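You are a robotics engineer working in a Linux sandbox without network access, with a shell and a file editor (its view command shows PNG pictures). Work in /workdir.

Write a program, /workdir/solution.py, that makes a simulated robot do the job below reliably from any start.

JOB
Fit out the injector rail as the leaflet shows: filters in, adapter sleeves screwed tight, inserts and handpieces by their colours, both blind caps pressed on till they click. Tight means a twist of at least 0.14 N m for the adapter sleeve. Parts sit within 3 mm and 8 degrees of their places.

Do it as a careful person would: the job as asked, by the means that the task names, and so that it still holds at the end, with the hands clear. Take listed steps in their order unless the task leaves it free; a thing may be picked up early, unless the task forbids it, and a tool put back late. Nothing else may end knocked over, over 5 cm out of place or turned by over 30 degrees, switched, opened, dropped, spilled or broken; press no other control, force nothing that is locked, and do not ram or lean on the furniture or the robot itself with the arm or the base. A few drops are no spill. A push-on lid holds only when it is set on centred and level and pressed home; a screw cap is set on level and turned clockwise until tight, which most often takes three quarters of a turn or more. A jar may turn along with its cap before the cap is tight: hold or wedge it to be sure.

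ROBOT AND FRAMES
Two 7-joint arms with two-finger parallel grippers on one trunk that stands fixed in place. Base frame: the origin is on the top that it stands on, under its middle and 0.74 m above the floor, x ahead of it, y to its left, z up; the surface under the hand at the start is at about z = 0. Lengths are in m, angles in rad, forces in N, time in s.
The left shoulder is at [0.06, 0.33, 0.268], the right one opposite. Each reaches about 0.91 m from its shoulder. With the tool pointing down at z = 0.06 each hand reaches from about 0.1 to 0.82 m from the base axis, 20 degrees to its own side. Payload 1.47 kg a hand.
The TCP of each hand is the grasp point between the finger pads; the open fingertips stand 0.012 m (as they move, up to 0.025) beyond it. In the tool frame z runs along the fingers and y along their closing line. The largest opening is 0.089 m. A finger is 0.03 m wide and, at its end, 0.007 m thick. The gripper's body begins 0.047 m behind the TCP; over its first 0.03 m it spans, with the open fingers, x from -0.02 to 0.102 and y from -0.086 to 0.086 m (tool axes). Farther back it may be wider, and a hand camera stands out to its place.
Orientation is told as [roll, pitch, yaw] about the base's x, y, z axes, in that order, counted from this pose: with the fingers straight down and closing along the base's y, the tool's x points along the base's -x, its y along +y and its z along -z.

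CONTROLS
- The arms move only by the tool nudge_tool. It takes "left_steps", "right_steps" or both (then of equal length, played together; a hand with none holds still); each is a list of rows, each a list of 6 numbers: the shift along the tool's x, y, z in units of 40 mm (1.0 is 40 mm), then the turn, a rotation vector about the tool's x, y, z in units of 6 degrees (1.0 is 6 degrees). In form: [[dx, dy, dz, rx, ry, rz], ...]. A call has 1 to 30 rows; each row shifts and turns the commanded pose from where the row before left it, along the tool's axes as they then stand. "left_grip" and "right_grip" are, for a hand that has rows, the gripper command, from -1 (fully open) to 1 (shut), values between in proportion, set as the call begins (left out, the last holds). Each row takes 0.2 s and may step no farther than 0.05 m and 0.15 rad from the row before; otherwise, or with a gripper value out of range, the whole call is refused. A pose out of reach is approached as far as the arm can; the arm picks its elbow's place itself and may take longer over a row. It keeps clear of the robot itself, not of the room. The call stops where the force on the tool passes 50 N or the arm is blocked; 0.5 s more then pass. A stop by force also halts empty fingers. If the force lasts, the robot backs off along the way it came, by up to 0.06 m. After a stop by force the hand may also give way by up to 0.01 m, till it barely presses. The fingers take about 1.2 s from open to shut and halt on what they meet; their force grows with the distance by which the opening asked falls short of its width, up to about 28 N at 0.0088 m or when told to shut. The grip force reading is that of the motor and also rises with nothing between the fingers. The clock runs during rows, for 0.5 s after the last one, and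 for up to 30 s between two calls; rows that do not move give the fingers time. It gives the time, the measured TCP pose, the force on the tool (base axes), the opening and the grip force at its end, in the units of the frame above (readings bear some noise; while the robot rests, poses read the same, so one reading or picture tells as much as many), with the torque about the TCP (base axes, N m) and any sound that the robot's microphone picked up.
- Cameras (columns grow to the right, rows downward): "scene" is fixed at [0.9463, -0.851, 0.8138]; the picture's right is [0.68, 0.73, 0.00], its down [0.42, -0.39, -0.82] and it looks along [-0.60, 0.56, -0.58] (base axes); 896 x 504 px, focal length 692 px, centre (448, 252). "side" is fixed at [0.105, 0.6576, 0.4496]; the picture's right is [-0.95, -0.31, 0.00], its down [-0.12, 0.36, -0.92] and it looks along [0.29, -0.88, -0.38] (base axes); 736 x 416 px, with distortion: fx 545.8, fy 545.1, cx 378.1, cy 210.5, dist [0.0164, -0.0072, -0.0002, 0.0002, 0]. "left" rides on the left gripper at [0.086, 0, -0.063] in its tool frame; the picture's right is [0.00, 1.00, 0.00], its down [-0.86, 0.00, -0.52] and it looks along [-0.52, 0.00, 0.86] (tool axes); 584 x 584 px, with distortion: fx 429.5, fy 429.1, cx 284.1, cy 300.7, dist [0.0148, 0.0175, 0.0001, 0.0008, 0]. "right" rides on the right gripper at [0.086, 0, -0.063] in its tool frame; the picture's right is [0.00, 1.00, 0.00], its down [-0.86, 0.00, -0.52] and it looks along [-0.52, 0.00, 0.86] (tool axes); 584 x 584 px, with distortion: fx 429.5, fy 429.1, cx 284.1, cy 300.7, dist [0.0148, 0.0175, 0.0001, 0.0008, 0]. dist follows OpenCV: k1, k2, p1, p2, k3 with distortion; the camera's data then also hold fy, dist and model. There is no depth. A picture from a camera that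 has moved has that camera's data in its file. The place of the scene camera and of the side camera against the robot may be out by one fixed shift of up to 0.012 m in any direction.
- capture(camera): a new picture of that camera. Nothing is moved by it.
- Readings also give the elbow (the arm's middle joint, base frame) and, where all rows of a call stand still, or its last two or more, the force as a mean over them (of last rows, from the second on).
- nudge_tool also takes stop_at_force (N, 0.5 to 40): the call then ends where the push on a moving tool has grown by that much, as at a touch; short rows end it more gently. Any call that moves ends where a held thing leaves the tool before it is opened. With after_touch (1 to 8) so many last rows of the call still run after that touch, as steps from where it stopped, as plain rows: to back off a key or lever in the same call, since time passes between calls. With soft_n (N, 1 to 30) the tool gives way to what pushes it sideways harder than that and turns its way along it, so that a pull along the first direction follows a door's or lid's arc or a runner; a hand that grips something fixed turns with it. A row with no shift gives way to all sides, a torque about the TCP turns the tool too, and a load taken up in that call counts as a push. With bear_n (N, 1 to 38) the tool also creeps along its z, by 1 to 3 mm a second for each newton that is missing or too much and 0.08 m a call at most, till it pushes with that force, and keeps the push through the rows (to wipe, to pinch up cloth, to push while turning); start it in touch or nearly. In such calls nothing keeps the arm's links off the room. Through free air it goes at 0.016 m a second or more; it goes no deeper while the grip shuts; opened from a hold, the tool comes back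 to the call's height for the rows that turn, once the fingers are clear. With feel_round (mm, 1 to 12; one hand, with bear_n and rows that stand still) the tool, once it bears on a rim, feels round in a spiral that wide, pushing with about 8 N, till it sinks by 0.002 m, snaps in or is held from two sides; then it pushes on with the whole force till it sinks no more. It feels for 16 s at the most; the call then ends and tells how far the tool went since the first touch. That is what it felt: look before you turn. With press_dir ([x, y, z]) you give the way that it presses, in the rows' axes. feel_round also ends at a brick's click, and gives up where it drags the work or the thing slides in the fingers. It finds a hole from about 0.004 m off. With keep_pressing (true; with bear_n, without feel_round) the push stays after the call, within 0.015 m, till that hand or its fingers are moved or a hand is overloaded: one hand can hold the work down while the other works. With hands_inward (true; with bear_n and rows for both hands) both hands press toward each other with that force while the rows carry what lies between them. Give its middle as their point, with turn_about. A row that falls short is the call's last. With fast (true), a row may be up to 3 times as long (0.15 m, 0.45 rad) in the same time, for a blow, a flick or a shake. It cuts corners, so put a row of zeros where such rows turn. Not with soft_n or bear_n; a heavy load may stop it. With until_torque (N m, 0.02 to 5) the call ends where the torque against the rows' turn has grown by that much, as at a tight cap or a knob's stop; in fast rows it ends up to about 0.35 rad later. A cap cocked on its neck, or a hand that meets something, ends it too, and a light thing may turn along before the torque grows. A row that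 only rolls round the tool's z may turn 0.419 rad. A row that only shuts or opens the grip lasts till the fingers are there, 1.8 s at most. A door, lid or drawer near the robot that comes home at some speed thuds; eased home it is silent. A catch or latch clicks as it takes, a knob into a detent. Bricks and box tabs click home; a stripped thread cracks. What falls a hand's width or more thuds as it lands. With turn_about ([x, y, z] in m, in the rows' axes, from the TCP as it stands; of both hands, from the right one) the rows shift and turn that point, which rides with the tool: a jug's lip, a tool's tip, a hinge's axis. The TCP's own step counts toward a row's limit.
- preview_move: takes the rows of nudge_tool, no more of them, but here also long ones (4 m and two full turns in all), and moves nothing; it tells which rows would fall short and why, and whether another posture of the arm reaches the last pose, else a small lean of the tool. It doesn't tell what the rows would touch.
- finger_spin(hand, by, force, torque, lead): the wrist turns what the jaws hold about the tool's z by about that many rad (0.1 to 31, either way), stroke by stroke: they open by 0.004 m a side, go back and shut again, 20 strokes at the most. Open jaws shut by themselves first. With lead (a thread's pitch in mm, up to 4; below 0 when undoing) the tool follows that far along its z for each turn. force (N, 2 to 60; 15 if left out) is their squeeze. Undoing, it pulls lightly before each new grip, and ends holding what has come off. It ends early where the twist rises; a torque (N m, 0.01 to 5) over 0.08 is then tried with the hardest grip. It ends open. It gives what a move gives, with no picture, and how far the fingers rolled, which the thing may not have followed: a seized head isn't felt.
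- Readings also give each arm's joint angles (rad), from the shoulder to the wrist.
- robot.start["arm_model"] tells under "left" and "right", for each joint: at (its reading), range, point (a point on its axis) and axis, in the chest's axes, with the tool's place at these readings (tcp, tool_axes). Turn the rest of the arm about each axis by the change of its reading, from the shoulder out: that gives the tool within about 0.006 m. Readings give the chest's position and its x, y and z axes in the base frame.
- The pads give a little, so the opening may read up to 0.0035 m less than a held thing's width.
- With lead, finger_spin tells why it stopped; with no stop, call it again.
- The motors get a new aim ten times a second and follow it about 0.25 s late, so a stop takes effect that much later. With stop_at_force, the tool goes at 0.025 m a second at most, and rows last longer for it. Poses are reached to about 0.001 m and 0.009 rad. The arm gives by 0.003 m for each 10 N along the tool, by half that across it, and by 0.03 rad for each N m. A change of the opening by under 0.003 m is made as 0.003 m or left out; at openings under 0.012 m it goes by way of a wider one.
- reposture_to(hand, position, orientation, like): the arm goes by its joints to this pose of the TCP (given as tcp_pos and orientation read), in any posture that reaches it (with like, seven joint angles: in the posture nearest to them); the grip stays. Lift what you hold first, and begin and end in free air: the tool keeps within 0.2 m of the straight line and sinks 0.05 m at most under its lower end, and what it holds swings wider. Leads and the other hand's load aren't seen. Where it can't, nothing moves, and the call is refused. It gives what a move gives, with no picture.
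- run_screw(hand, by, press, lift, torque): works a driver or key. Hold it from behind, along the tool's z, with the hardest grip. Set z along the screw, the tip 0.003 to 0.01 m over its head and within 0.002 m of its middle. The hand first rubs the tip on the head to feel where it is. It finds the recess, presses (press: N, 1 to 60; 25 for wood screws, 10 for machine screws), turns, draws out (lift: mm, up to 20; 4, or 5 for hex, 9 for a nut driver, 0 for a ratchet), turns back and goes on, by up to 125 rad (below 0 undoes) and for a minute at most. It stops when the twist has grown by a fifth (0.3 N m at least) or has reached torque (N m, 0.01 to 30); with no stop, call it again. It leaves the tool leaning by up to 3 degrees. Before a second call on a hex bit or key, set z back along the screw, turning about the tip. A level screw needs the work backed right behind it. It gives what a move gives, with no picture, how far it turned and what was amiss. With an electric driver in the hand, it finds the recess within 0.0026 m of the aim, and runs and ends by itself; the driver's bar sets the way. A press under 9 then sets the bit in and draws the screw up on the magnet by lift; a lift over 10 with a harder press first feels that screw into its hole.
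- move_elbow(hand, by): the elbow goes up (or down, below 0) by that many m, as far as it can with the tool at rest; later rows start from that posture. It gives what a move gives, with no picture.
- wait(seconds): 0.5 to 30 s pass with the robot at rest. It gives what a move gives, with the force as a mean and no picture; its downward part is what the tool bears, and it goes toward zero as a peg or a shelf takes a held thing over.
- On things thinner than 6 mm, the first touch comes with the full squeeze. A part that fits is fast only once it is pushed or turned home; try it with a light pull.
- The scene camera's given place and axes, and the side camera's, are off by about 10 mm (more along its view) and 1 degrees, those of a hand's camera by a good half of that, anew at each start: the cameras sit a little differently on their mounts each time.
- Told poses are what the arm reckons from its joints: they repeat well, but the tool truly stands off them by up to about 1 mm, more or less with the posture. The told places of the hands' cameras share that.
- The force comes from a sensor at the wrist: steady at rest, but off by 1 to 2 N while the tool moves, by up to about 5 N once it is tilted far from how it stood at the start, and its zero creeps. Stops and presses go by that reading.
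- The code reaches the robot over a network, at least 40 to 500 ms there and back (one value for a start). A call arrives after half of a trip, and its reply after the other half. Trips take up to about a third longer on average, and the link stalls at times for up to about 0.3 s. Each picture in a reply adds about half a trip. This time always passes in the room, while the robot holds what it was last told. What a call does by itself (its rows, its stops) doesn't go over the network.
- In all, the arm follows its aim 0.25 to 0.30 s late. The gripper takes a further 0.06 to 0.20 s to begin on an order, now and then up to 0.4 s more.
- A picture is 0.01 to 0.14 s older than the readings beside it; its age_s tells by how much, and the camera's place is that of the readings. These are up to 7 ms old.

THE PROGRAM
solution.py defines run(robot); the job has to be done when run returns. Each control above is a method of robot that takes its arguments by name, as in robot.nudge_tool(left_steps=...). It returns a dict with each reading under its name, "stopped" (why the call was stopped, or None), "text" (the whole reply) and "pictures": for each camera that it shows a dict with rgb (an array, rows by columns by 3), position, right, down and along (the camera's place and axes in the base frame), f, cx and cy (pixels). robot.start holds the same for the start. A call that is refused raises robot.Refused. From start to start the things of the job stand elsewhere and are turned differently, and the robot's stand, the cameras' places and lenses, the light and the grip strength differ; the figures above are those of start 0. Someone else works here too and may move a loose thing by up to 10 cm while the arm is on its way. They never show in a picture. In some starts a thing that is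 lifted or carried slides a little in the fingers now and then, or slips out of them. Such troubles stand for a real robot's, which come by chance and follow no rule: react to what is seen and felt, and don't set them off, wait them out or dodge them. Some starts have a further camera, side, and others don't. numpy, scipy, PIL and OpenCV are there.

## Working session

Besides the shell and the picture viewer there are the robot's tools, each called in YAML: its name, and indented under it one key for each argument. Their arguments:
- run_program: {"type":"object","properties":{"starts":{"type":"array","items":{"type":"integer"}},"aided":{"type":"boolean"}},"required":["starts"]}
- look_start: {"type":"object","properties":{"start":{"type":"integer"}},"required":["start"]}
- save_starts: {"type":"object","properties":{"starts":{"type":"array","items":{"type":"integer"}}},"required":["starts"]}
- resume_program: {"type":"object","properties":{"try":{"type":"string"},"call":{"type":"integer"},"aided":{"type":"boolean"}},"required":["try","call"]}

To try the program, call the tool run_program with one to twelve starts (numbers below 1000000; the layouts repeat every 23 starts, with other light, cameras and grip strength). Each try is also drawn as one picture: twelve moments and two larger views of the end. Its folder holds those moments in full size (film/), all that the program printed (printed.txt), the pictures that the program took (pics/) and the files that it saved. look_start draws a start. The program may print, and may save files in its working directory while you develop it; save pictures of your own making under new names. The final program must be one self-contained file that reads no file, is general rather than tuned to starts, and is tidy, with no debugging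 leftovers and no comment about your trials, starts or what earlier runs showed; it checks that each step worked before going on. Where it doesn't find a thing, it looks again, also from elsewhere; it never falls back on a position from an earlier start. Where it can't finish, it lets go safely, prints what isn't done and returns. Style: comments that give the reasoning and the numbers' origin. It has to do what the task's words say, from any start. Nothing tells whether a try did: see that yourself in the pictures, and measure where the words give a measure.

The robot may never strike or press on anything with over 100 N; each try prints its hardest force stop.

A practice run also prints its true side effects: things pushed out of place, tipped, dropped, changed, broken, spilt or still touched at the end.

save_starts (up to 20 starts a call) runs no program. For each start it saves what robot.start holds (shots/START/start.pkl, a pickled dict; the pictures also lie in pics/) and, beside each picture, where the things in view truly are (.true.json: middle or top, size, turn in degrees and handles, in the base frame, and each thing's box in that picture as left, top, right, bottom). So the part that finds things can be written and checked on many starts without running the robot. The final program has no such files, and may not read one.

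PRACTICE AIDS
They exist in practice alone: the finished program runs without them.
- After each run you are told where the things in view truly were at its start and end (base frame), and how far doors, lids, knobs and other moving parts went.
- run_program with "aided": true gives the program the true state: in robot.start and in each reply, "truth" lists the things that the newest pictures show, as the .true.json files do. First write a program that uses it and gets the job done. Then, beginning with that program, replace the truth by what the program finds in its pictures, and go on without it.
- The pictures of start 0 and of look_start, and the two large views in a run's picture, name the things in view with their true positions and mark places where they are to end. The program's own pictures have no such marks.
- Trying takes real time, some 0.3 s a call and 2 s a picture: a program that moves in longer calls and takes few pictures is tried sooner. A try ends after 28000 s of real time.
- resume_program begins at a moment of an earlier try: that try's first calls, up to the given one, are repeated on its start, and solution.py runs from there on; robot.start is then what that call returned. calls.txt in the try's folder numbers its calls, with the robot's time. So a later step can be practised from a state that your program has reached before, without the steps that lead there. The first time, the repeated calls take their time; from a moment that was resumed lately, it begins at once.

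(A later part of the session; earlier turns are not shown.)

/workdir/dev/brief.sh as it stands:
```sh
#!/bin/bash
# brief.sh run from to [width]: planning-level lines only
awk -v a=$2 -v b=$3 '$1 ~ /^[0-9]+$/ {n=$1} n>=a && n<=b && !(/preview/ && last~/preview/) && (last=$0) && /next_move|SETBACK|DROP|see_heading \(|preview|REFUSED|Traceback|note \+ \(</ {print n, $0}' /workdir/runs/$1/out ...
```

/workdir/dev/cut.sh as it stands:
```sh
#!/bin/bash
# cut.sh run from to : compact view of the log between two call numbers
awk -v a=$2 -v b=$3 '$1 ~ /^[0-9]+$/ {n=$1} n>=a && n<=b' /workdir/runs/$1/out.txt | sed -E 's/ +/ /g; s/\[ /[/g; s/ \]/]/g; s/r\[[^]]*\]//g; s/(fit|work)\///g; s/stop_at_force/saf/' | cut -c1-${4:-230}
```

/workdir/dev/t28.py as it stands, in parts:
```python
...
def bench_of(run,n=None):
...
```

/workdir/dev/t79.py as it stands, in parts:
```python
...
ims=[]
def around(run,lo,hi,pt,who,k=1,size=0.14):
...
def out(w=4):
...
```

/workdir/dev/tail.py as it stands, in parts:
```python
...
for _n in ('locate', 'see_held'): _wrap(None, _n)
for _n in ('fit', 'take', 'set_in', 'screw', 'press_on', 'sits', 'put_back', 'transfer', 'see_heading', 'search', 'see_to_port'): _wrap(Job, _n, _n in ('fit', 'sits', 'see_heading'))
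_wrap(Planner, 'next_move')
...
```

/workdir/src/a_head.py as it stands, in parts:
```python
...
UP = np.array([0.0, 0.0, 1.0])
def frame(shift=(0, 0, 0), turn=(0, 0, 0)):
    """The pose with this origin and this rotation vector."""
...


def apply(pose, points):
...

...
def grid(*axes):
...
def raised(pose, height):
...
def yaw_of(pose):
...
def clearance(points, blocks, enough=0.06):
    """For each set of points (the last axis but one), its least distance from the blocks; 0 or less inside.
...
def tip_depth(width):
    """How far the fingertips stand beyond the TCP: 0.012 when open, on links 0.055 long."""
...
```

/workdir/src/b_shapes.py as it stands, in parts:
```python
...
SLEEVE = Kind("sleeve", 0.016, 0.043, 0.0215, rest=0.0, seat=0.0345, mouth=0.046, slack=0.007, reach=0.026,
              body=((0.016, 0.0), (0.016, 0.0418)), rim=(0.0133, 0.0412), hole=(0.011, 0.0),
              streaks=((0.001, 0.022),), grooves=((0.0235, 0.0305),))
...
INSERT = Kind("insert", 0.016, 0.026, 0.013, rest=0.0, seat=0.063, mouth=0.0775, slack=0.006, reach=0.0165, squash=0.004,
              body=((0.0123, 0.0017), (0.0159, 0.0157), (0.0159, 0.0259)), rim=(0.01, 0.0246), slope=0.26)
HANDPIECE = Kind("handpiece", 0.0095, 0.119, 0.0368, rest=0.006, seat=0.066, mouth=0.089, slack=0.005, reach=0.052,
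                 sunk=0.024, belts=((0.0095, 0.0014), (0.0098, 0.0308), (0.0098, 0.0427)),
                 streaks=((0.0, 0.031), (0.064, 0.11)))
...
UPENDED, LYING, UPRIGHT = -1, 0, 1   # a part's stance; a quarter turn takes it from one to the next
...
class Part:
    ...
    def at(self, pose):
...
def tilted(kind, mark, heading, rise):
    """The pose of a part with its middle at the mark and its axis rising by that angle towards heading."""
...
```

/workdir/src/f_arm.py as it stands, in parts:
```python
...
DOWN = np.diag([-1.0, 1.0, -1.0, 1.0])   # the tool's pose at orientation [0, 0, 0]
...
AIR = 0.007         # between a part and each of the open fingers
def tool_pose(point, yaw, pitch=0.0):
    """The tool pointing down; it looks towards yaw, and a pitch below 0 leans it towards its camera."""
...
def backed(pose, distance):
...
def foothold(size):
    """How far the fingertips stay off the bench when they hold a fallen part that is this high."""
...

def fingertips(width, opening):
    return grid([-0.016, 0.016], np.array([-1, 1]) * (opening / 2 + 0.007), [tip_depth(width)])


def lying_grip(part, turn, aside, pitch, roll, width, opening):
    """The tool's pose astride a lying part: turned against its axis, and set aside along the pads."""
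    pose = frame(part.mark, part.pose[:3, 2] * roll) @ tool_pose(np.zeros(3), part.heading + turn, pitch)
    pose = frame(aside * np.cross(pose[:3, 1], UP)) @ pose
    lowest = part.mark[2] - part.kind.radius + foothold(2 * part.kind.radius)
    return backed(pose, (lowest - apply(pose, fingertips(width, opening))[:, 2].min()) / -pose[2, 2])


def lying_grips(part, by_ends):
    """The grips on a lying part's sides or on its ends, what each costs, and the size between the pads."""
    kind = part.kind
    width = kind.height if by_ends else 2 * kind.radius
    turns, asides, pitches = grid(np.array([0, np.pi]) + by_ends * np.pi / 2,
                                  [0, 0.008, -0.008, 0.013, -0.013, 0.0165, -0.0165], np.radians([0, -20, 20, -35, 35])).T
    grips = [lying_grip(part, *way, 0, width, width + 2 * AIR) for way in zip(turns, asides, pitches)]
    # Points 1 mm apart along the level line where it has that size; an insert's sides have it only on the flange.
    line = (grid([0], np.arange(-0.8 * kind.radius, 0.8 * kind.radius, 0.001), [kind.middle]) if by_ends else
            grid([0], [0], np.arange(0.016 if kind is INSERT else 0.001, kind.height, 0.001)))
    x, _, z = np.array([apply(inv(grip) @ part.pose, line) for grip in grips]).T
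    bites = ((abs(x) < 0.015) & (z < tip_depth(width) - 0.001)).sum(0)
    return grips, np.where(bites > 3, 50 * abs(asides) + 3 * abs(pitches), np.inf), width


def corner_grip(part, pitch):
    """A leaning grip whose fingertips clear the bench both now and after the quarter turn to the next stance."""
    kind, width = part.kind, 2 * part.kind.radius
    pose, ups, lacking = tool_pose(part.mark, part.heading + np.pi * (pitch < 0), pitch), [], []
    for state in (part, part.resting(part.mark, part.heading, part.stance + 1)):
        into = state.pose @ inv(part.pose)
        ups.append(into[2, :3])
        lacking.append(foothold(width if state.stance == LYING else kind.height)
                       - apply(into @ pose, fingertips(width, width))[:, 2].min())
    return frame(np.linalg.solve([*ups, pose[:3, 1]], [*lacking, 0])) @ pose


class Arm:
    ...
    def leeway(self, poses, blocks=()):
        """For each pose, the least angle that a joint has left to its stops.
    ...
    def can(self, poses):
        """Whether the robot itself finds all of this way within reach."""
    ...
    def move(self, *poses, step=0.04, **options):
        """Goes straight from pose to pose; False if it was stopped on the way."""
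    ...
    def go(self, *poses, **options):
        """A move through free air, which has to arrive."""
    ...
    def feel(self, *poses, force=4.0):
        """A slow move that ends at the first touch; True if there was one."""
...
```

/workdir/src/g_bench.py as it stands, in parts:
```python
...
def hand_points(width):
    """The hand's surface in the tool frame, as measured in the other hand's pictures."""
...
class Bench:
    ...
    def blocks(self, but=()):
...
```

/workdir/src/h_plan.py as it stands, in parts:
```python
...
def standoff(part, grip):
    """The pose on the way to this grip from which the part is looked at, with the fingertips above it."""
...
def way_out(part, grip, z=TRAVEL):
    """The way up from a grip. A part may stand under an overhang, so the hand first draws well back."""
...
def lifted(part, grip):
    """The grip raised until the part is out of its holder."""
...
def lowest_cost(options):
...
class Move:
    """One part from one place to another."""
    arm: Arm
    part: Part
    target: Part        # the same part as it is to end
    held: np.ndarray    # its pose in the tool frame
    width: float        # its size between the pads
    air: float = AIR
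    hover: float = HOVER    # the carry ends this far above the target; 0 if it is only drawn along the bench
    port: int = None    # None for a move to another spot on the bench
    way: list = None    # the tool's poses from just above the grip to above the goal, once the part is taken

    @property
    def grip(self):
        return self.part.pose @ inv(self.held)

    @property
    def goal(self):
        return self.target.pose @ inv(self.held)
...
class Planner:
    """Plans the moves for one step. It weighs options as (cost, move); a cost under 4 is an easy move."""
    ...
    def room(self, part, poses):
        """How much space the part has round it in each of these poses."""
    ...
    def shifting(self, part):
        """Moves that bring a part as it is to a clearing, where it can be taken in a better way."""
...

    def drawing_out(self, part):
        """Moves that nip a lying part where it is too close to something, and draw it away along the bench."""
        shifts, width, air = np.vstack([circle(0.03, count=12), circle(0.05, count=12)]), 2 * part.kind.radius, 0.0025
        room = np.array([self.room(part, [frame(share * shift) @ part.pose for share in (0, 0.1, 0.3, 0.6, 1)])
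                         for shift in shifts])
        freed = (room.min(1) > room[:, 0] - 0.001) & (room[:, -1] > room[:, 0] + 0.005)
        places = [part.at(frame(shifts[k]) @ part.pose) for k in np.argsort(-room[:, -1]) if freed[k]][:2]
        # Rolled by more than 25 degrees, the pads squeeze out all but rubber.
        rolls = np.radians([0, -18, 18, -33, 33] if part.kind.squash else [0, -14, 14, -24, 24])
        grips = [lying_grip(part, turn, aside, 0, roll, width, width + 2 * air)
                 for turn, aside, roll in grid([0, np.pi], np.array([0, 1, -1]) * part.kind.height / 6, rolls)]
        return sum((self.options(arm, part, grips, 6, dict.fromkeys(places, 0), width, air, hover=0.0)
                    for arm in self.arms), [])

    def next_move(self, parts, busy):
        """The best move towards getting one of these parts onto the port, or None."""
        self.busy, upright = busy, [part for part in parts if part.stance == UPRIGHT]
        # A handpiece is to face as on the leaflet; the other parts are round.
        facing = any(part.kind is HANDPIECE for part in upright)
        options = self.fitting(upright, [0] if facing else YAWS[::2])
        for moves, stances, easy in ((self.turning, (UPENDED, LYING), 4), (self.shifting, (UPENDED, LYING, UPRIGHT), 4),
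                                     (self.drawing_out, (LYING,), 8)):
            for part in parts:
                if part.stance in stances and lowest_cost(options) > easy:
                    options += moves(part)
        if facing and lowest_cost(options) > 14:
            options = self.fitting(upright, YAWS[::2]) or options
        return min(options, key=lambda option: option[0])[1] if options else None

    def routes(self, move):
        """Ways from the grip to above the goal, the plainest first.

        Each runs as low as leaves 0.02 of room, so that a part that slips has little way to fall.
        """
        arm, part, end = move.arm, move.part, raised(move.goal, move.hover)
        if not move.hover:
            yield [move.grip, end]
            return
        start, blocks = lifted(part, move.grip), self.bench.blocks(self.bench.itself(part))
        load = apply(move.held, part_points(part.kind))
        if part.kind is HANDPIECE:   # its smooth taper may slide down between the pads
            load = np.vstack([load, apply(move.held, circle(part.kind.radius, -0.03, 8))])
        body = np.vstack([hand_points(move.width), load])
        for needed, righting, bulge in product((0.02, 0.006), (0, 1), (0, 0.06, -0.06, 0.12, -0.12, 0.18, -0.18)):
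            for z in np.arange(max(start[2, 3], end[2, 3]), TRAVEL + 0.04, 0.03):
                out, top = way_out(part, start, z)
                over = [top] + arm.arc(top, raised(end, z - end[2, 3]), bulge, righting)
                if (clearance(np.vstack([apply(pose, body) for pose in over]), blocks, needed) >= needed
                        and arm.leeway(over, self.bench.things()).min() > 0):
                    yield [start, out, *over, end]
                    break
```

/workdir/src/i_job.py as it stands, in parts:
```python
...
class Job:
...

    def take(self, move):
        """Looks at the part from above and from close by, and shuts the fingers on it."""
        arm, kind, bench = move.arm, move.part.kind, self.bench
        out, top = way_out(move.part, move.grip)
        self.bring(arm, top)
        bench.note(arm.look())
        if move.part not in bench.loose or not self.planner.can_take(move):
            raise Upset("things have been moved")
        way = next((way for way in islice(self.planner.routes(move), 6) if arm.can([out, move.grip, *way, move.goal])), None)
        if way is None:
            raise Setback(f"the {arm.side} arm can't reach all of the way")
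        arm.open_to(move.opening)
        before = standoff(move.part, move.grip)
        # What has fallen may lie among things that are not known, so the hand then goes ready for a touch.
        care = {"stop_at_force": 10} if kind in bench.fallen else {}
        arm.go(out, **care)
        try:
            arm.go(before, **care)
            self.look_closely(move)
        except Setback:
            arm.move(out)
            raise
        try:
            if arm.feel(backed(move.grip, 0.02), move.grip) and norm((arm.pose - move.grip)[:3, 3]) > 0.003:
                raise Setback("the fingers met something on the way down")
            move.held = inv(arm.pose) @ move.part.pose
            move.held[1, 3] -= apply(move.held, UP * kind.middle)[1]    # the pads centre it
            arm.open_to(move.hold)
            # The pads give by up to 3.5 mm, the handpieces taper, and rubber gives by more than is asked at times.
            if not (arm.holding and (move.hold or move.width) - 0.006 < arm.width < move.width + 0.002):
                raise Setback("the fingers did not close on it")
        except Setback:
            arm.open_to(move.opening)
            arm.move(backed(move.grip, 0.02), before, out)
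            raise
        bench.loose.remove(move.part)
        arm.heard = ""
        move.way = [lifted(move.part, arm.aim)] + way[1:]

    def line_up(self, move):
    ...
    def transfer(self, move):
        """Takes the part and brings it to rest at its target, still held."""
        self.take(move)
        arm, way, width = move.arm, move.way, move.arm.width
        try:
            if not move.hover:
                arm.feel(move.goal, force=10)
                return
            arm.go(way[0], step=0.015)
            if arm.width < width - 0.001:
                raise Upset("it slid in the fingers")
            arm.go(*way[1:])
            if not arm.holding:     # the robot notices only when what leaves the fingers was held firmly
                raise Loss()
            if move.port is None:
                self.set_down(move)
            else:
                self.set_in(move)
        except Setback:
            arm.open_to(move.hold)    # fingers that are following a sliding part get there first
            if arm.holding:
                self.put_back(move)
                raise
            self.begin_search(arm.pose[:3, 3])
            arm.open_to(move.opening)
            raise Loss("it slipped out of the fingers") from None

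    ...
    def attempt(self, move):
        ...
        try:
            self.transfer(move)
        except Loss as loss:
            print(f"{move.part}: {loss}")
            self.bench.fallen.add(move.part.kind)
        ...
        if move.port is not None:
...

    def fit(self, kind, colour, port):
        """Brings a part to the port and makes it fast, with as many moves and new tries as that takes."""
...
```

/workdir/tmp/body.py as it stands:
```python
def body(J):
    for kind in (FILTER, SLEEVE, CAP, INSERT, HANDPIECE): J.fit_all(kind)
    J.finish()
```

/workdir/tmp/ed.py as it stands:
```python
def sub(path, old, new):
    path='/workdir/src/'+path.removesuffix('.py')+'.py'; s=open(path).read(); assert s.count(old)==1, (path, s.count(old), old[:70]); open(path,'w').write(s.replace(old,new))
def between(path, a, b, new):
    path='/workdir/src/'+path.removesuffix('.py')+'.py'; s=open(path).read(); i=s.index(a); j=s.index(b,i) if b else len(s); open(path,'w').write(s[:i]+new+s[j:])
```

run_program:
  starts: [132,133,134,206]

```text
start 132: the program ran to its end; ended at 1844 s after 720 calls; force stops 0; side effects: none; picture: runs/037_start132/film.png
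truly, at the start (base frame, m): ceramic filter middle [0.395, 0.201, 0.016], turned -90.0 degrees; red insert middle [0.193, -0.327, 0.013], turned -60.0 degrees; red-banded handpiece middle [0.382, -0.389, 0.063], turned -180.0 degrees; ceramic filter middle [0.395, 0.157, 0.016], turned -90.0 degrees; blue insert middle [0.193, -0.405, 0.013], turned -94.0 degrees; blue-banded handpiece middle [0.382, -0.493, 0.066], turned -180.0 degrees; ceramic filter middle [0.394, 0.114, 0.016], turned -92.0 degrees; green insert middle [0.301, -0.434, 0.013], turned -115.0 degrees; green-banded handpiece middle [0.385, -0.337, 0.066], turned -180.0 degrees; ceramic filter middle [0.395, 0.069, 0.016], turned -100.0 degrees; yellow insert middle [0.13, -0.474, 0.013], turned -96.0 degrees; yellow-banded handpiece middle [0.382, -0.441, 0.06], turned -180.0 degrees; adapter sleeve middle [0.147, 0.075, 0.022], turned -56.0 degrees; adapter sleeve middle [0.167, 0.149, 0.022], turned -60.0 degrees; adapter sleeve middle [0.244, 0.117, 0.022], turned -65.0 degrees; adapter sleeve middle [0.314, 0.2, 0.022], turned -64.0 degrees
truly, at the end (base frame, m): ceramic filter middle [0.265, -0.23, 0.046], turned -90.0 degrees; red insert middle [0.265, -0.05, 0.076], turned -58.0 degrees; red-banded handpiece middle [0.487, -0.346, 0.009], turned 7.0 degrees; ceramic filter middle [0.265, -0.169, 0.046], turned -90.0 degrees; blue insert middle [0.265, -0.109, 0.076], turned -116.0 degrees; blue-banded handpiece middle [0.261, -0.109, 0.125], turned -176.0 degrees; ceramic filter middle [0.265, -0.11, 0.046], turned -92.0 degrees; green insert middle [0.265, -0.17, 0.076], turned -146.0 degrees; green-banded handpiece middle [0.265, -0.17, 0.125], turned -141.0 degrees; ceramic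 filter middle [0.265, -0.05, 0.046], turned -100.0 degrees; yellow insert middle [0.266, -0.23, 0.076], turned -98.0 degrees; yellow-banded handpiece middle [0.262, -0.229, 0.119], turned -180.0 degrees; adapter sleeve middle [0.265, -0.17, 0.056], turned -56.0 degrees; adapter sleeve middle [0.265, -0.23, 0.056], turned -53.0 degrees; adapter sleeve middle [0.265, -0.11, 0.056], turned -85.0 degrees; adapter sleeve middle [0.265, -0.05, 0.056], turned -58.0 degrees
sleeve: the right arm can't reach all of the way
sleeve: the right arm can't reach all of the way
green insert: the right arm did not get through: stopped in row 1 (right hand): the held thing left the tool; the commanded pose is now the measured one
red handpiece: it slipped out of the fingers
DROP blue handpiece call 511
blue handpiece: it slipped out of the fingers
DROP green handpiece call 595
green handpiece: it slipped out of the fingers
Not done: the red handpiece on port 2

start 133: the program ran to its end; ended at 1321 s after 507 calls; force stops 0; side effects: none; picture: runs/037_start133/film.png
truly, at the start (base frame, m): ceramic filter middle [0.395, 0.201, 0.016], turned -90.0 degrees; red insert middle [0.232, -0.339, 0.013], turned -83.0 degrees; red-banded handpiece middle [0.382, -0.389, 0.063], turned -180.0 degrees; ceramic filter middle [0.395, 0.157, 0.016], turned -90.0 degrees; blue insert middle [0.185, -0.272, 0.013], turned -62.0 degrees; blue-banded handpiece middle [0.382, -0.493, 0.066], turned 180.0 degrees; ceramic filter middle [0.395, 0.113, 0.016], turned -90.0 degrees; green insert middle [0.313, -0.499, 0.013], turned -119.0 degrees; green-banded handpiece middle [0.385, -0.337, 0.066], turned -180.0 degrees; ceramic filter middle [0.395, 0.069, 0.016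], turned -90.0 degrees; yellow insert middle [0.243, -0.457, 0.013], turned -112.0 degrees; yellow-banded handpiece middle [0.382, -0.441, 0.06], turned -180.0 degrees; adapter sleeve middle [0.16, 0.067, 0.022], turned -90.0 degrees; adapter sleeve middle [0.149, 0.129, 0.022], turned -111.0 degrees; adapter sleeve middle [0.339, 0.017, 0.022], turned -56.0 degrees; adapter sleeve middle [0.226, 0.077, 0.022], turned -116.0 degrees
truly, at the end (base frame, m): ceramic filter middle [0.265, -0.23, 0.046], turned -91.0 degrees; red insert middle [0.265, -0.05, 0.076], turned -19.0 degrees; red-banded handpiece middle [0.262, -0.05, 0.122], turned 180.0 degrees; ceramic filter middle [0.265, -0.17, 0.046], turned -89.0 degrees; blue insert middle [0.265, -0.11, 0.076], turned -3.0 degrees; blue-banded handpiece middle [0.261, -0.11, 0.125], turned 180.0 degrees; ceramic filter middle [0.266, -0.05, 0.046], turned -90.0 degrees; green insert middle [0.265, -0.17, 0.076], turned -140.0 degrees; green-banded handpiece middle [0.264, -0.17, 0.125], turned 180.0 degrees; ceramic filter middle [0.266, -0.11, 0.046], turned -90.0 degrees; yellow insert middle [0.265, -0.23, 0.076], turned -129.0 degrees; yellow-banded handpiece middle [0.262, -0.231, 0.119], turned -179.0 degrees; adapter sleeve middle [0.265, -0.17, 0.056], turned -91.0 degrees; adapter sleeve middle [0.265, -0.23, 0.056], turned -69.0 degrees; adapter sleeve middle [0.265, -0.05, 0.056], turned -56.0 degrees; adapter sleeve middle [0.265, -0.11, 0.056], turned -108.0 degrees
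red insert: the fingers did not close on it

start 134: the program ran to its end; ended at 2896 s after 1063 calls; force stops 0; side effects: none; picture: runs/037_start134/film.png
truly, at the start (base frame, m): ceramic filter middle [0.395, 0.201, 0.016], turned -90.0 degrees; red insert middle [0.322, -0.308, 0.013], turned -80.0 degrees; red-banded handpiece middle [0.382, -0.389, 0.063], turned -180.0 degrees; ceramic filter middle [0.395, 0.157, 0.016], turned -90.0 degrees; blue insert middle [0.235, -0.395, 0.013], turned -102.0 degrees; blue-banded handpiece middle [0.382, -0.493, 0.066], turned -180.0 degrees; ceramic filter middle [0.395, 0.113, 0.016], turned -90.0 degrees; green insert middle [0.22, -0.334, 0.013], turned -57.0 degrees; green-banded handpiece middle [0.385, -0.337, 0.066], turned -180.0 degrees; ceramic filter middle [0.395, 0.069, 0.016], turned -90.0 degrees; yellow insert middle [0.316, -0.394, 0.013], turned -112.0 degrees; yellow-banded handpiece middle [0.382, -0.441, 0.06], turned -180.0 degrees; adapter sleeve middle [0.304, 0.051, 0.022], turned -82.0 degrees; adapter sleeve middle [0.126, 0.158, 0.022], turned -101.0 degrees; adapter sleeve middle [0.212, 0.046, 0.022], turned -69.0 degrees; adapter sleeve middle [0.274, 0.16, 0.022], turned -98.0 degrees
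truly, at the end (base frame, m): ceramic filter middle [0.265, -0.23, 0.046], turned -89.0 degrees; red insert middle [0.266, -0.05, 0.076], turned -82.0 degrees; red-banded handpiece middle [0.263, -0.05, 0.122], turned -180.0 degrees; ceramic filter middle [0.266, -0.17, 0.046], turned -90.0 degrees; blue insert middle [0.265, -0.11, 0.076], turned 98.0 degrees; blue-banded handpiece middle [0.262, -0.11, 0.125], turned -175.0 degrees; ceramic filter middle [0.266, -0.11, 0.046], turned -90.0 degrees; green insert middle [0.109, -0.262, 0.016], turned 60.0 degrees; green-banded handpiece middle [0.385, -0.337, 0.066], turned -180.0 degrees; ceramic filter middle [0.266, -0.05, 0.046], turned -90.0 degrees; yellow insert middle [0.265, -0.229, 0.076], turned -115.0 degrees; yellow-banded handpiece middle [0.262, -0.229, 0.119], turned 177.0 degrees; adapter sleeve middle [0.265, -0.11, 0.056], turned -82.0 degrees; adapter sleeve middle [0.265, -0.23, 0.056], turned -77.0 degrees; adapter sleeve middle [0.265, -0.17, 0.056], turned -171.0 degrees; adapter sleeve middle [0.265, -0.05, 0.056], turned -98.0 degrees
t get there: it found no way there; nothing moved
green insert: the left arm can't get there: it found no way there; nothing moved
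green insert: the left arm can't get there: it found no way there; nothing moved
green insert: the left arm can't get there: it found no way there; nothing moved
green insert: the left arm can't get there: it found no way there; nothing moved
green insert: the left arm can't get there: it found no way there; nothing moved
green insert: the left arm can't get there: it found no way there; nothing moved
green insert: the left arm can't get there: it found no way there; nothing moved
green insert: the left arm can't get there: it found no way there; nothing moved
green insert: the left arm can't get there: it found no way there; nothing moved
green insert: the left arm can't get there: it found no way there; nothing moved
green insert: the left arm can't get there: it found no way there; nothing moved
green insert: the left arm can't get there: it found no way there; nothing moved
green insert: the left arm can't get there: it found no way there; nothing moved
green insert: the left arm can't get there: it found no way there; nothing moved
green insert: the left arm can't get there: it found no way there; nothing moved
green insert: the left arm can't get there: it found no way there; nothing moved
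green insert: the left arm can't get there: it found no way there; nothing moved
green insert: the left arm can't get there: it found no way there; nothing moved
green insert: the left arm can't get there: it found no way there; nothing moved
green insert: the left arm can't get there: it found no way there; nothing moved
green insert: the left arm can't get there: it found no way there; nothing moved
green insert: the left arm can't get there: it found no way there; nothing moved
green insert: the left arm can't get there: it found no way there; nothing moved
green insert: the left arm can't get there: it found no way there; nothing moved
green insert: the left arm can't get there: it found no way there; nothing moved
DROP blue handpiece call 859
blue handpiece: it slipped out of the fingers
blue handpiece: things have been moved
blue handpiece: it does not lie as it seemed to from afar
blue handpiece: it does not lie as it seemed to from afar
blue handpiece: things have been moved
DROP yellow handpiece call 982
yellow handpiece: it slipped out of the fingers
Not done: the green insert on port 4
Not done: the green handpiece on port 4

start 206: the program ran to its end; ended at 2939 s after 1194 calls; force stops 0; side effects: none; picture: runs/037_start206/film.png
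truly, at the start (base frame, m): ceramic filter middle [0.563, 0.287, 0.016], turned -135.0 degrees; red insert middle [0.126, -0.045, 0.013], turned -153.0 degrees; red-banded handpiece middle [0.136, -0.121, 0.063], turned 135.0 degrees; ceramic filter middle [0.532, 0.256, 0.016], turned -135.0 degrees; blue insert middle [0.039, 0.08, 0.013], turned -145.0 degrees; blue-banded handpiece middle [0.063, -0.194, 0.066], turned 135.0 degrees; ceramic filter middle [0.501, 0.225, 0.016], turned -135.0 degrees; green insert middle [0.062, -0.117, 0.013], turned -143.0 degrees; green-banded handpiece middle [0.175, -0.086, 0.066], turned 135.0 degrees; ceramic filter middle [0.47, 0.194, 0.016], turned -135.0 degrees; yellow-banded handpiece middle [0.1, -0.158, 0.06], turned 135.0 degrees; adapter sleeve middle [0.349, 0.39, 0.022], turned -119.0 degrees; adapter sleeve middle [0.421, 0.403, 0.022], turned -108.0 degrees; adapter sleeve middle [0.301, 0.321, 0.022], turned -150.0 degrees; adapter sleeve middle [0.406, 0.304, 0.022], turned -134.0 degrees; blind cap middle [0.321, 0.086, 0.01], turned -158.0 degrees
truly, at the end (base frame, m): ceramic filter middle [0.293, 0.201, 0.046], turned -134.0 degrees; red insert middle [0.293, 0.202, 0.076], turned -132.0 degrees; red-banded handpiece middle [0.291, 0.204, 0.122], turned 128.0 degrees; ceramic filter middle [0.209, 0.116, 0.046], turned -135.0 degrees; blue insert middle [0.251, 0.159, 0.076], turned -165.0 degrees; blue-banded handpiece middle [0.248, 0.161, 0.125], turned 138.0 degrees; ceramic filter middle [0.251, 0.159, 0.046], turned -142.0 degrees; green insert middle [0.209, 0.116, 0.076], turned -103.0 degrees; green-banded handpiece middle [0.209, 0.116, 0.125], turned 149.0 degrees; ceramic filter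 middle [0.166, 0.074, 0.046], turned -135.0 degrees; yellow insert middle [0.166, 0.074, 0.076], turned -80.0 degrees; yellow-banded handpiece middle [0.163, 0.076, 0.119], turned 143.0 degrees; adapter sleeve middle [0.251, 0.159, 0.056], turned -157.0 degrees; adapter sleeve middle [0.166, 0.074, 0.056], turned -110.0 degrees; adapter sleeve middle [0.209, 0.117, 0.056], turned 176.0 degrees; adapter sleeve middle [0.293, 0.201, 0.056], turned -127.0 degrees
sleeve: it slipped out of the fingers
sleeve: the left arm can't reach all of the way
sleeve: it slipped out of the fingers
sleeve: the right arm can't reach all of the way
DROP cap call 422
cap: it slipped out of the fingers
cap: it does not lie as it seemed to from afar
red insert: it is not where it was
red insert: it is not where it was
red handpiece: the left arm can't reach all of the way
red handpiece: it slid in the fingers
DROP red handpiece call 741
red handpiece: it slipped out of the fingers
red handpiece: it is not where it was
red handpiece: it is not where it was
red handpiece: it does not lie as it seemed to from afar
red handpiece: things have been moved
red handpiece: it is not where it was
red handpiece: it is not where it was
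red handpiece: the right arm can't reach all of the way
yellow handpiece: the left arm can't get there: it found no way there; nothing moved
yellow handpiece: the left arm can't get there: it found no way there; nothing moved
yellow handpiece: it slid in the fingers
DROP yellow handpiece call 1112
yellow handpiece: it slipped out of the fingers
```

```bash
cd /workdir; grep -n "held thing left" runs/037_start132/out.txt | cut -c1-140; dev/brief.sh 037_start132 425 505 200; dev/cut.sh 037_start133 0 600 200 | grep -B8 -A1 "take SETBACK" | grep -v "look . pose" | head; cd dev;  cat > t81.py <<'EOF'
from t79 import *
around('037_start132',440,505,[0.487,-0.346,0.009],'look_from',3,size=0.25)
around('037_start134',500,850,[0.109,-0.262,0.016],'look_from',1,size=0.25)
out()
EOF
python3 t81.py
```

```text
549:389 1063s r transfer/_go2/go  [ 0.3007 -0.4342  0.0453] w 0.0287 1.6 F [ 0.1 -0.5  0.2] q7 2.2 stopped in row 1 (right hand): the held t
556:     transfer SETBACK the right arm did not get through: stopped in row 1 (right hand): the held thing left the tool; the commanded pose
648:458 1188s r transfer/_go2/go  [ 0.3847 -0.3889  0.2481] w 0.0 23.0 F [ 0.2 -0.6 -0.2] q7 0.3 stopped in row 5 (right hand): the held thi
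446 Move(right <red handpiece [0.384 -0.388] 0.71 h0 t90> y150p0r0 -> <red handpiece [0.265 -0.049 0.066] h0 t90> y150p0r0 w 0.019) 0.6s
460 transfer SETBACK it slipped out of the fingers
469 note + (<red handpiece [0.482 -0.36695] 0.58 ~h99 t0>) - () 1.7s
469 next_move ( (<red handpiece [0.482 -0.36695] 0.58 ~h99 t0>) right) -> None 0.8s
498 next_move ( (<red handpiece [0.482 -0.36695] 0.58 ~h99 t0>) right) -> None 0.8s
498 Move(right <blue handpiece [0.385 -0.4926] 0.82 h0 t90> y150p0r0 -> <blue handpiece [0.265 -0.109 0.066] h0 t90> y150p0r0 w 0.019) 0.3s
312 947s r take/_go2/go [0.2577 -0.3236 0.1896] w 0.0465 0.1 F [-0.3 0.1 -0.4] q7 -0.5 
313 949s r take/_go2/go [0.2408 -0.3327 0.082] w 0.0465 0.0 F [-0.3 0.2 -0.2] q7 -0.5 
 locate (view <red insert [0.2316 -0.3385 0.] 1.00> 0.0080) -> <red insert [0.2322 -0.3385 0.] 1.00> 0.0s
315 952s r take/feel {'saf': 4.0} [0.2363 -0.3364 0.0427] w 0.0465 0.0 F [-0.4 0.2 -0.2] q7 -0.5 
316 954s r transfer/take/open_to {'right_grip': 0.37} [0.2362 -0.3364 0.0429] w 0.0276 0.0 F [-0.5 0.1 -0.3] q7 -0.5 
317 956s r transfer/take/open_to {'right_grip': -0.03} [0.2362 -0.3364 0.0428] w 0.0455 0.1 F [-0.4 0.1 -0.3] q7 -0.5 
318 958s r transfer/take [0.2576 -0.3233 0.1904] w 0.0455 0.1 F [-0.4 0.2 -0.6] q7 -0.5 
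 take SETBACK the fingers did not close on it
 transfer SETBACK the fingers did not close on it
```

View /workdir/tmp/m0.png

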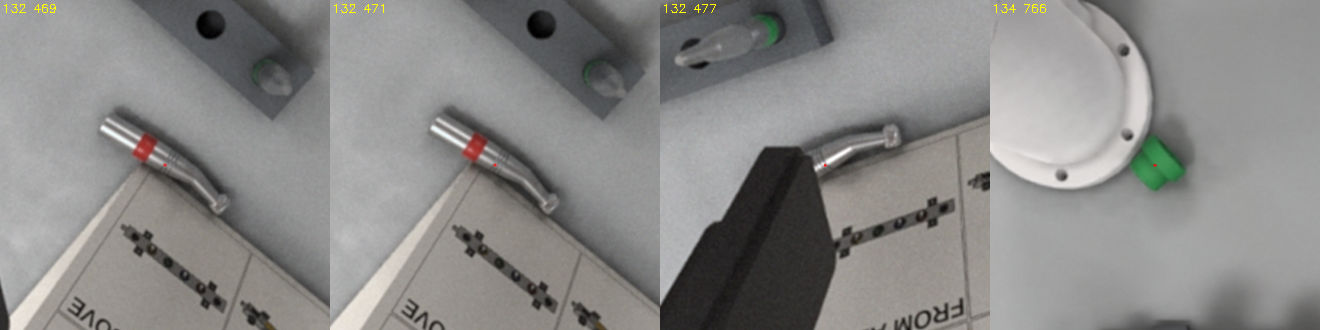

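```bash
cd /workdir && sed -n '/^def find_leaflet/,$p' src/e_calibrate.py; cd dev; cat > t87.py <<'EOF'
from t28 import *
cases=(('037_start132',17,HANDPIECE,'red',(0.482,-0.3669),99,1,LYING),('037_start134',12,INSERT,'green',(0.109,-0.262),60,3,LYING),('035_start131',10,INSERT,'red',(0.491,-0.259),0,1,UPRIGHT))
if __name__=='__main__':
  for run,n,kind,col,xy,h,port,st in cases:
    J,B=bench_of(run,n); B.loose=[p for p in B.loose if (p.kind,p.colour)!=(kind,col)]
    p=Part(kind,col,tilted(kind,[*xy,kind.radius],np.radians(h),kind.slope) if st==LYING else frame([*xy,0])); B.loose.append(p)
    into,half,_=B.boards[0]; print(run,'board corners',apply(inv(into),grid([-half[0]],[-half[1],half[1]],[0])))
    P=Planner(J.arms[1:],B,port); m=P.next_move([p],J.arms[1])
    print(m and (m.width,m.hover,np.degrees(yaw_of(m.grip)),np.degrees(np.arcsin(m.grip[2,:2])),m.target.mark,lowest_cost(P.shifting(p))),'room',P.room(p,[p.pose]))
    if not m and st==LYING:
        g,c,w=lying_grips(p,0); print(np.round(J.arms[1].leeway(g),2).reshape(2,7,-1)[:,0], np.round(clearance(np.array([apply(x,hand_points(w+0.014)) for x in g]),B.blocks([p]))*1e3).reshape(2,7,-1).max(1))
EOF
python3 t87.py; grep -n "note + (<green insert" ../runs/037_start134/out.txt | cut -c1-120 | tail -3
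```

```text
def find_leaflet(views):
    """The leaning leaflet: its pose (on its lower edge, y along it, z up the sheet) and half width; or None."""
    points = textured_points(views)
    points = points[(points[:, 2] > 0.01) & (points[:, 2] < 0.35)]
    if len(points) < 30:
        return None
    a, b, c = points[np.random.default_rng(0).integers(len(points), size=(3, 2000))]
    normals = np.cross(b - a, c - a)
    normals /= norm(normals, axis=1, keepdims=True) + 1e-12
    on_plane = abs(normals @ points.T - (normals * a).sum(1, keepdims=True)) < 0.004
    on_plane[(abs(normals[:, 2]) < 0.3) | (abs(normals[:, 2]) > 0.7)] = False   # it leans by 17 to 45 degrees
    sheet = points[on_plane[on_plane.sum(1).argmax()]]
    if len(sheet) < 30:
        return None
    middle = sheet.mean(0)
    normal = np.linalg.svd(sheet - middle, full_matrices=False)[2][2]
    normal *= -np.sign(normal[2])
    pose = frame(middle, UP * np.arctan2(normal[1], normal[0])) @ frame(turn=[0, -np.arcsin(normal[2]), 0])
    ends = np.percentile(apply(inv(pose), sheet)[:, 1], [1, 99])
    # The print is 0.39 wide, and what did not show of it may lie at either end. Up to 0.045 of blank margin follows.
    half = max(np.ptp(ends) / 2, 0.39 - np.ptp(ends) / 2) + 0.045
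    return pose @ frame([0, ends.mean(), -middle[2] / pose[2, 2]]), half
037_start132 board corners [[ 0.5648 -0.387   0.1295]
 [ 0.5614  0.1389  0.1295]]
None room [0.]
[[0.74 0.88 0.59 1.03 0.24]
 [0.74 0.74 0.3  0.79 0.11]] [[0. 0. 0. 0. 0.]
 [0. 0. 0. 0. 0.]]
037_start134 board corners [[ 0.51   -0.3259  0.1307]
 [ 0.5727  0.1511  0.1307]]
(0.032, 0.055, np.float64(-120.00000000000001), array([-35.,  -0.]), array([ 0.3645, -0.1795,  0.013 ]), np.float64(4.997866600425049)) room [0.0023]
035_start131 board corners [[ 0.4852 -0.2798  0.13  ]
 [ 0.5066  0.2178  0.13  ]]
None room [0.]
887:     note + (<green insert [ 0.1094 -0.2613  0.016 ] 0.90 ~h124 t12>) - () 12.9s
```

```bash
cd /workdir/tmp && cp -r ../src src_037 && cat > e4.py <<'EOF'
from ed import *
between('f_arm','def lying_grip(part','def lying_grips','''def lying_grip(part, turn, aside, pitch, width):
    """The tool's pose astride a lying part: turned against its axis, and set aside along the pads."""
    pose = tool_pose(part.mark, part.heading + turn, pitch)
    pose = frame(aside * np.cross(pose[:3, 1], UP)) @ pose
    lacking = part.floor + foothold(2 * part.kind.radius) - apply(pose, fingertips(width))[:, 2].min()
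    return backed(pose, lacking / -pose[2, 2])


''')
sub('f_arm','''def fingertips(width, opening):
    return grid([-0.016, 0.016], np.array([-1, 1]) * (opening / 2 + 0.007), [tip_depth(width)])''','''def fingertips(width):
    return grid([-0.016, 0.016], np.array([-1, 1]) * (width / 2 + 0.007), [tip_depth(width)])''')
sub('f_arm','fingertips(width, width)','fingertips(width)')
sub('f_arm','lying_grip(part, *way, 0, width, width + 2 * AIR)','lying_grip(part, *way, width)')
sub('f_arm','''    turns, asides, pitches = grid(np.array([0, np.pi]) + by_ends * np.pi / 2,
                                  [0, 0.008, -0.008, 0.013, -0.013, 0.0165, -0.0165], np.radians([0, -20, 20, -35, 35])).T
''','''    turns, asides, pitches = grid(np.array([0, np.pi]) + by_ends * np.pi / 2, [0, 0.008, -0.008, 0.013, -0.013, 0.0165, -0.0165],
                                  np.radians([0, -20, 20, -35, 35, 50])).T
''')
sub('f_arm','def corner_grip(part','''def raking_pose(part, turn, aside, behind, lean, opening):
    """The tool's pose with the inner edge of a fingertip on a lying part, at an angle behind its top.

    With no turn, behind is to the left of its heading and the hand leans to the right.
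    """
    edge = [aside, part.kind.radius * np.sin(behind), part.kind.radius * np.cos(behind)]
    pose = frame(part.mark, UP * (part.heading + turn)) @ frame(edge, [lean, 0, 0]) @ DOWN
    return pose @ frame([0, -opening / 2, -tip_depth(opening)])


def corner_grip(part''')
between('h_plan','    def drawing_out','    def next_move','''    def raking(self, part):
        """Moves that draw a lying part sideways with one fingertip, where it is too close to something to be gripped."""
        kind, air, options = part.kind, 0.001, []
        asides, behinds, leans = grid(np.array([0, 1, -1]) * kind.height / 6, np.radians([30, 12]), np.radians([0, 20, 33, 44])).T
        for turn, arm, facing in product((0, np.pi), self.arms, (0, np.pi)):
            # If it rolls, the fingertip has passed over it after about one diameter.
            place = part.at(frame(apply(frame(turn=UP * (part.heading + turn)), [0, -2 * kind.radius, 0])) @ part.pose)
            before, after = self.room(part, [part.pose, (part.pose + place.pose) / 2])
            if after > min(before + 0.003, 0.01):
                poses = [raking_pose(part, turn, *way, 2 * (kind.radius + air)) @ frame(turn=UP * facing)
                         for way in zip(asides, behinds, leans)]
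                options += self.options(arm, part, poses, 8 + leans - 4 * behinds, {place: 0}, 2 * kind.radius, air, hover=0.0)
        return options

''')
sub('h_plan','self.drawing_out','self.raking')
sub('h_plan','0 if it is only drawn along the bench','0 if it is only raked along the bench')
sub('h_plan','''            yield [move.grip, end]
''','''            yield [move.grip, end]
''')
sub('i_job','''    def take(self, move):
        """Looks at the part from above and from close by, and shuts the fingers on it."""
''','''    def approach(self, move):
        """Looks at the part from above, makes sure of a way for it, and looks at it again from close by."""
''')
sub('i_job','''        way = next((way for way in islice(self.planner.routes(move), 6) if arm.can([out, move.grip, *way, move.goal])), None)
        if way is None:
''','''        ways = (way for way in islice(self.planner.routes(move), 6) if arm.can([out, move.grip, *way, move.goal]))
        move.way = next(ways, None)
        if move.way is None:
''')
sub('i_job','''        before = standoff(move.part, move.grip)
''','')
sub('i_job','''            arm.go(before, **care)
''','''            arm.go(standoff(move.part, move.grip), **care)
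''')
sub('i_job','''            arm.move(out)
            raise
        try:
''','''            arm.move(out)
            raise

    def rake(self, move):
        """Sets a fingertip on the far shoulder of a lying part and draws it along."""
        self.approach(move)
        move.arm.feel(backed(move.grip, 0.02), raised(move.grip, -0.002), force=3)
        move.arm.feel(frame(move.target.mark - move.part.mark) @ move.arm.aim, force=15)
        self.bench.loose.remove(move.part)

    def take(self, move):
        """Shuts the fingers on the part."""
        self.approach(move)
        arm, kind = move.arm, move.part.kind
        try:
''')
sub('i_job','''            arm.move(backed(move.grip, 0.02), before, out)
            raise
        bench.loose.remove(move.part)
        arm.heard = ""
        move.way = [lifted(move.part, arm.aim)] + way[1:]
''','''            arm.move(backed(move.grip, 0.02), way_out(move.part, move.grip)[0])
            raise
        self.bench.loose.remove(move.part)
        arm.heard = ""
        move.way[0] = lifted(move.part, arm.aim)
''')
sub('i_job','''            if not move.hover:
                arm.feel(move.goal, force=10)
                return
''','')
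sub('i_job','''        try:
            self.transfer(move)
        except Loss''','''        try:
            if move.hover:
                self.transfer(move)
            else:
                self.rake(move)
        except Loss''')
sub('h_plan',"to above the goal, once the part is taken","to above the goal")
EOF
python3 e4.py; cd ../dev; sed -i "s/for _n in ('fit', 'take',/for _n in ('fit', 'rake', 'take',/" tail.py; cat > t87.py <<'EOF'
from t28 import *
cases=(('037_start132',14,HANDPIECE,'red',(0.482,-0.3669),99,1,LYING),('037_start132',17,HANDPIECE,'red',(0.482,-0.3669),99,1,LYING),('037_start134',12,INSERT,'green',(0.109,-0.262),124,3,LYING),('035_start130',7,SLEEVE,'',(0.1205,-0.2545),-8,4,LYING))
if __name__=='__main__':
  for run,n,kind,col,xy,h,port,st in cases:
    J,B=bench_of(run,n); B.loose=[p for p in B.loose if (p.kind,p.colour)!=(kind,col)]
    p=Part(kind,col,tilted(kind,[*xy,kind.radius],np.radians(h),kind.slope) if st==LYING else frame([*xy,0])); B.loose.append(p)
    P=Planner(J.arms[1:],B,port); t=time.time(); m=P.next_move([p],J.arms[1])
    print(run,m and (m.width,m.hover,np.degrees(yaw_of(m.grip)).round(),np.degrees(np.arcsin(m.grip[2,:2])),m.target.mark),lowest_cost(P.shifting(p)),lowest_cost(P.raking(p)),'room',P.room(p,[p.pose]),time.time()-t)
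EOF
python3 t87.py
```

```text
037_start132 (0.019, 0.0, np.float64(99.0), array([0., 0.]), array([ 0.4632, -0.3699,  0.0095])) inf 7.868310432675419 room [0.] 1.2582728862762451
037_start132 (0.019, 0.0, np.float64(99.0), array([  0., -20.]), array([ 0.4632, -0.3699,  0.0095])) inf 7.704269457199983 room [0.] 1.2144770622253418
037_start134 (0.032, 0.0, np.float64(124.0), array([-0., 33.]), array([ 0.1355, -0.2441,  0.016 ])) inf 9.385410509247412 room [-0.0002] 1.4416284561157227
035_start130 (0.043, 0.055, np.float64(-98.0), array([-35.,  -0.]), array([ 0.2247, -0.4994,  0.016 ])) 5.144301329162959 6.759508443863167 room [0.0079] 1.4907746315002441
```

```bash
cd /workdir && cat > tmp/body5.py <<'EOF'
def body(J):
    B = J.bench; J.arm = J.arms[1]
    B.loose = [p for p in B.loose if str(p) != 'red handpiece']; B.fallen.add(HANDPIECE)
    J.fit(HANDPIECE, 'red', 1); print(len(J.done))
EOF
python3 dev/resume.py 037_start132 14 tmp/body5.py; dev/cut.sh 037_start132 466 470 100; dev/brief.sh 037_start134 560 620 120 | head -5
```

```text
call 446
466 1200s r sits/look_from/bring/reposture [0.1871 0.0307 0.3411] w 0.0887 0.1 F [-0.2 -0.4 0.2] q7 
467 look r pose-aim [0.3 0.1 -0.2] [-2. -1. 1.]
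 locate (view <red handpiece [0.265 -0.0494 0.066] 0.00 h0 t90> 0.0040) -> None 0.0s
 sits ( handpiece red 1) -> False 0.5s
468 1207s r search/look_from/bring/reposture [0.4267 -0.3534 0.3284] w 0.0887 0.1 F [-0.3 -0.7 0.1] 
469 look r pose-aim [0.1 0.3 0.1] [-0. 1. -2.]
 note + (<red handpiece [0.4822 -0.3669 0.0095] 0.58 ~h99 t0>) - () 1.7s
 search -> (<red handpiece [0.4822 -0.3669 0.0095] 0.58 ~h99 t0>) 1.8s
 next_move ( (<red handpiece [0.4822 -0.3669 0.0095] 0.58 ~h99 t0>) right) -> None 0.8s
470 1211s r search/look_from/bring/reposture [0.4276 -0.3649 0.3287] w 0.0887 0.1 F [-0.4 -0.6 0.2] 
575 Move(right <blue insert [0.384 -0.019 0.]> y130p0r0 -> <blue insert [0.264 -0.109 0.063]> y130p0r0 w 0.032) 0.3s
601 Move(right <green insert [0.219 -0.333 0.] 1.00> y-160p-18r-0 -> <green insert [0.264 -0.169 0.063]> y-120p-18r-0 w 
615 DROP green insert 17 [0.274 -0.179 0.174]
617 transfer SETBACK it slipped out of the fingers
```

resume_program:
  try: "037_start132"
  call: 468

```text
start 132: the program ran to its end; ended at 1416 s after 70 calls; force stops 0; side effects: none; picture: runs/038_start132/film.png
truly, at the start (base frame, m): ceramic filter middle [0.395, 0.201, 0.016], turned -90.0 degrees; red insert middle [0.193, -0.327, 0.013], turned -60.0 degrees; red-banded handpiece middle [0.382, -0.389, 0.063], turned -180.0 degrees; ceramic filter middle [0.395, 0.157, 0.016], turned -90.0 degrees; blue insert middle [0.193, -0.405, 0.013], turned -94.0 degrees; blue-banded handpiece middle [0.382, -0.493, 0.066], turned -180.0 degrees; ceramic filter middle [0.394, 0.114, 0.016], turned -92.0 degrees; green insert middle [0.301, -0.434, 0.013], turned -115.0 degrees; green-banded handpiece middle [0.385, -0.337, 0.066], turned -180.0 degrees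; ceramic filter middle [0.395, 0.069, 0.016], turned -100.0 degrees; yellow insert middle [0.13, -0.474, 0.013], turned -96.0 degrees; yellow-banded handpiece middle [0.382, -0.441, 0.06], turned -180.0 degrees; adapter sleeve middle [0.147, 0.075, 0.022], turned -56.0 degrees; adapter sleeve middle [0.167, 0.149, 0.022], turned -60.0 degrees; adapter sleeve middle [0.244, 0.117, 0.022], turned -65.0 degrees; adapter sleeve middle [0.314, 0.2, 0.022], turned -64.0 degrees
truly, at the end (base frame, m): ceramic filter middle [0.265, -0.23, 0.046], turned -90.0 degrees; red insert middle [0.265, -0.05, 0.076], turned -58.0 degrees; red-banded handpiece middle [0.486, -0.347, 0.008], turned 9.0 degrees; ceramic filter middle [0.265, -0.169, 0.046], turned -90.0 degrees; blue insert middle [0.265, -0.11, 0.076], turned -115.0 degrees; blue-banded handpiece middle [0.382, -0.493, 0.066], turned -180.0 degrees; ceramic filter middle [0.265, -0.11, 0.046], turned -92.0 degrees; green insert middle [0.264, -0.17, 0.076], turned -154.0 degrees; green-banded handpiece middle [0.385, -0.337, 0.066], turned -180.0 degrees; ceramic filter middle [0.265, -0.05, 0.046], turned -100.0 degrees; yellow insert middle [0.265, -0.23, 0.076], turned -97.0 degrees; yellow-banded handpiece middle [0.382, -0.441, 0.06], turned -180.0 degrees; adapter sleeve middle [0.265, -0.17, 0.056], turned -56.0 degrees; adapter sleeve middle [0.265, -0.23, 0.056], turned -53.0 degrees; adapter sleeve middle [0.265, -0.11, 0.056], turned -85.0 degrees; adapter sleeve middle [0.265, -0.05, 0.056], turned -58.0 degrees
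red handpiece: it is not where it was
14
```

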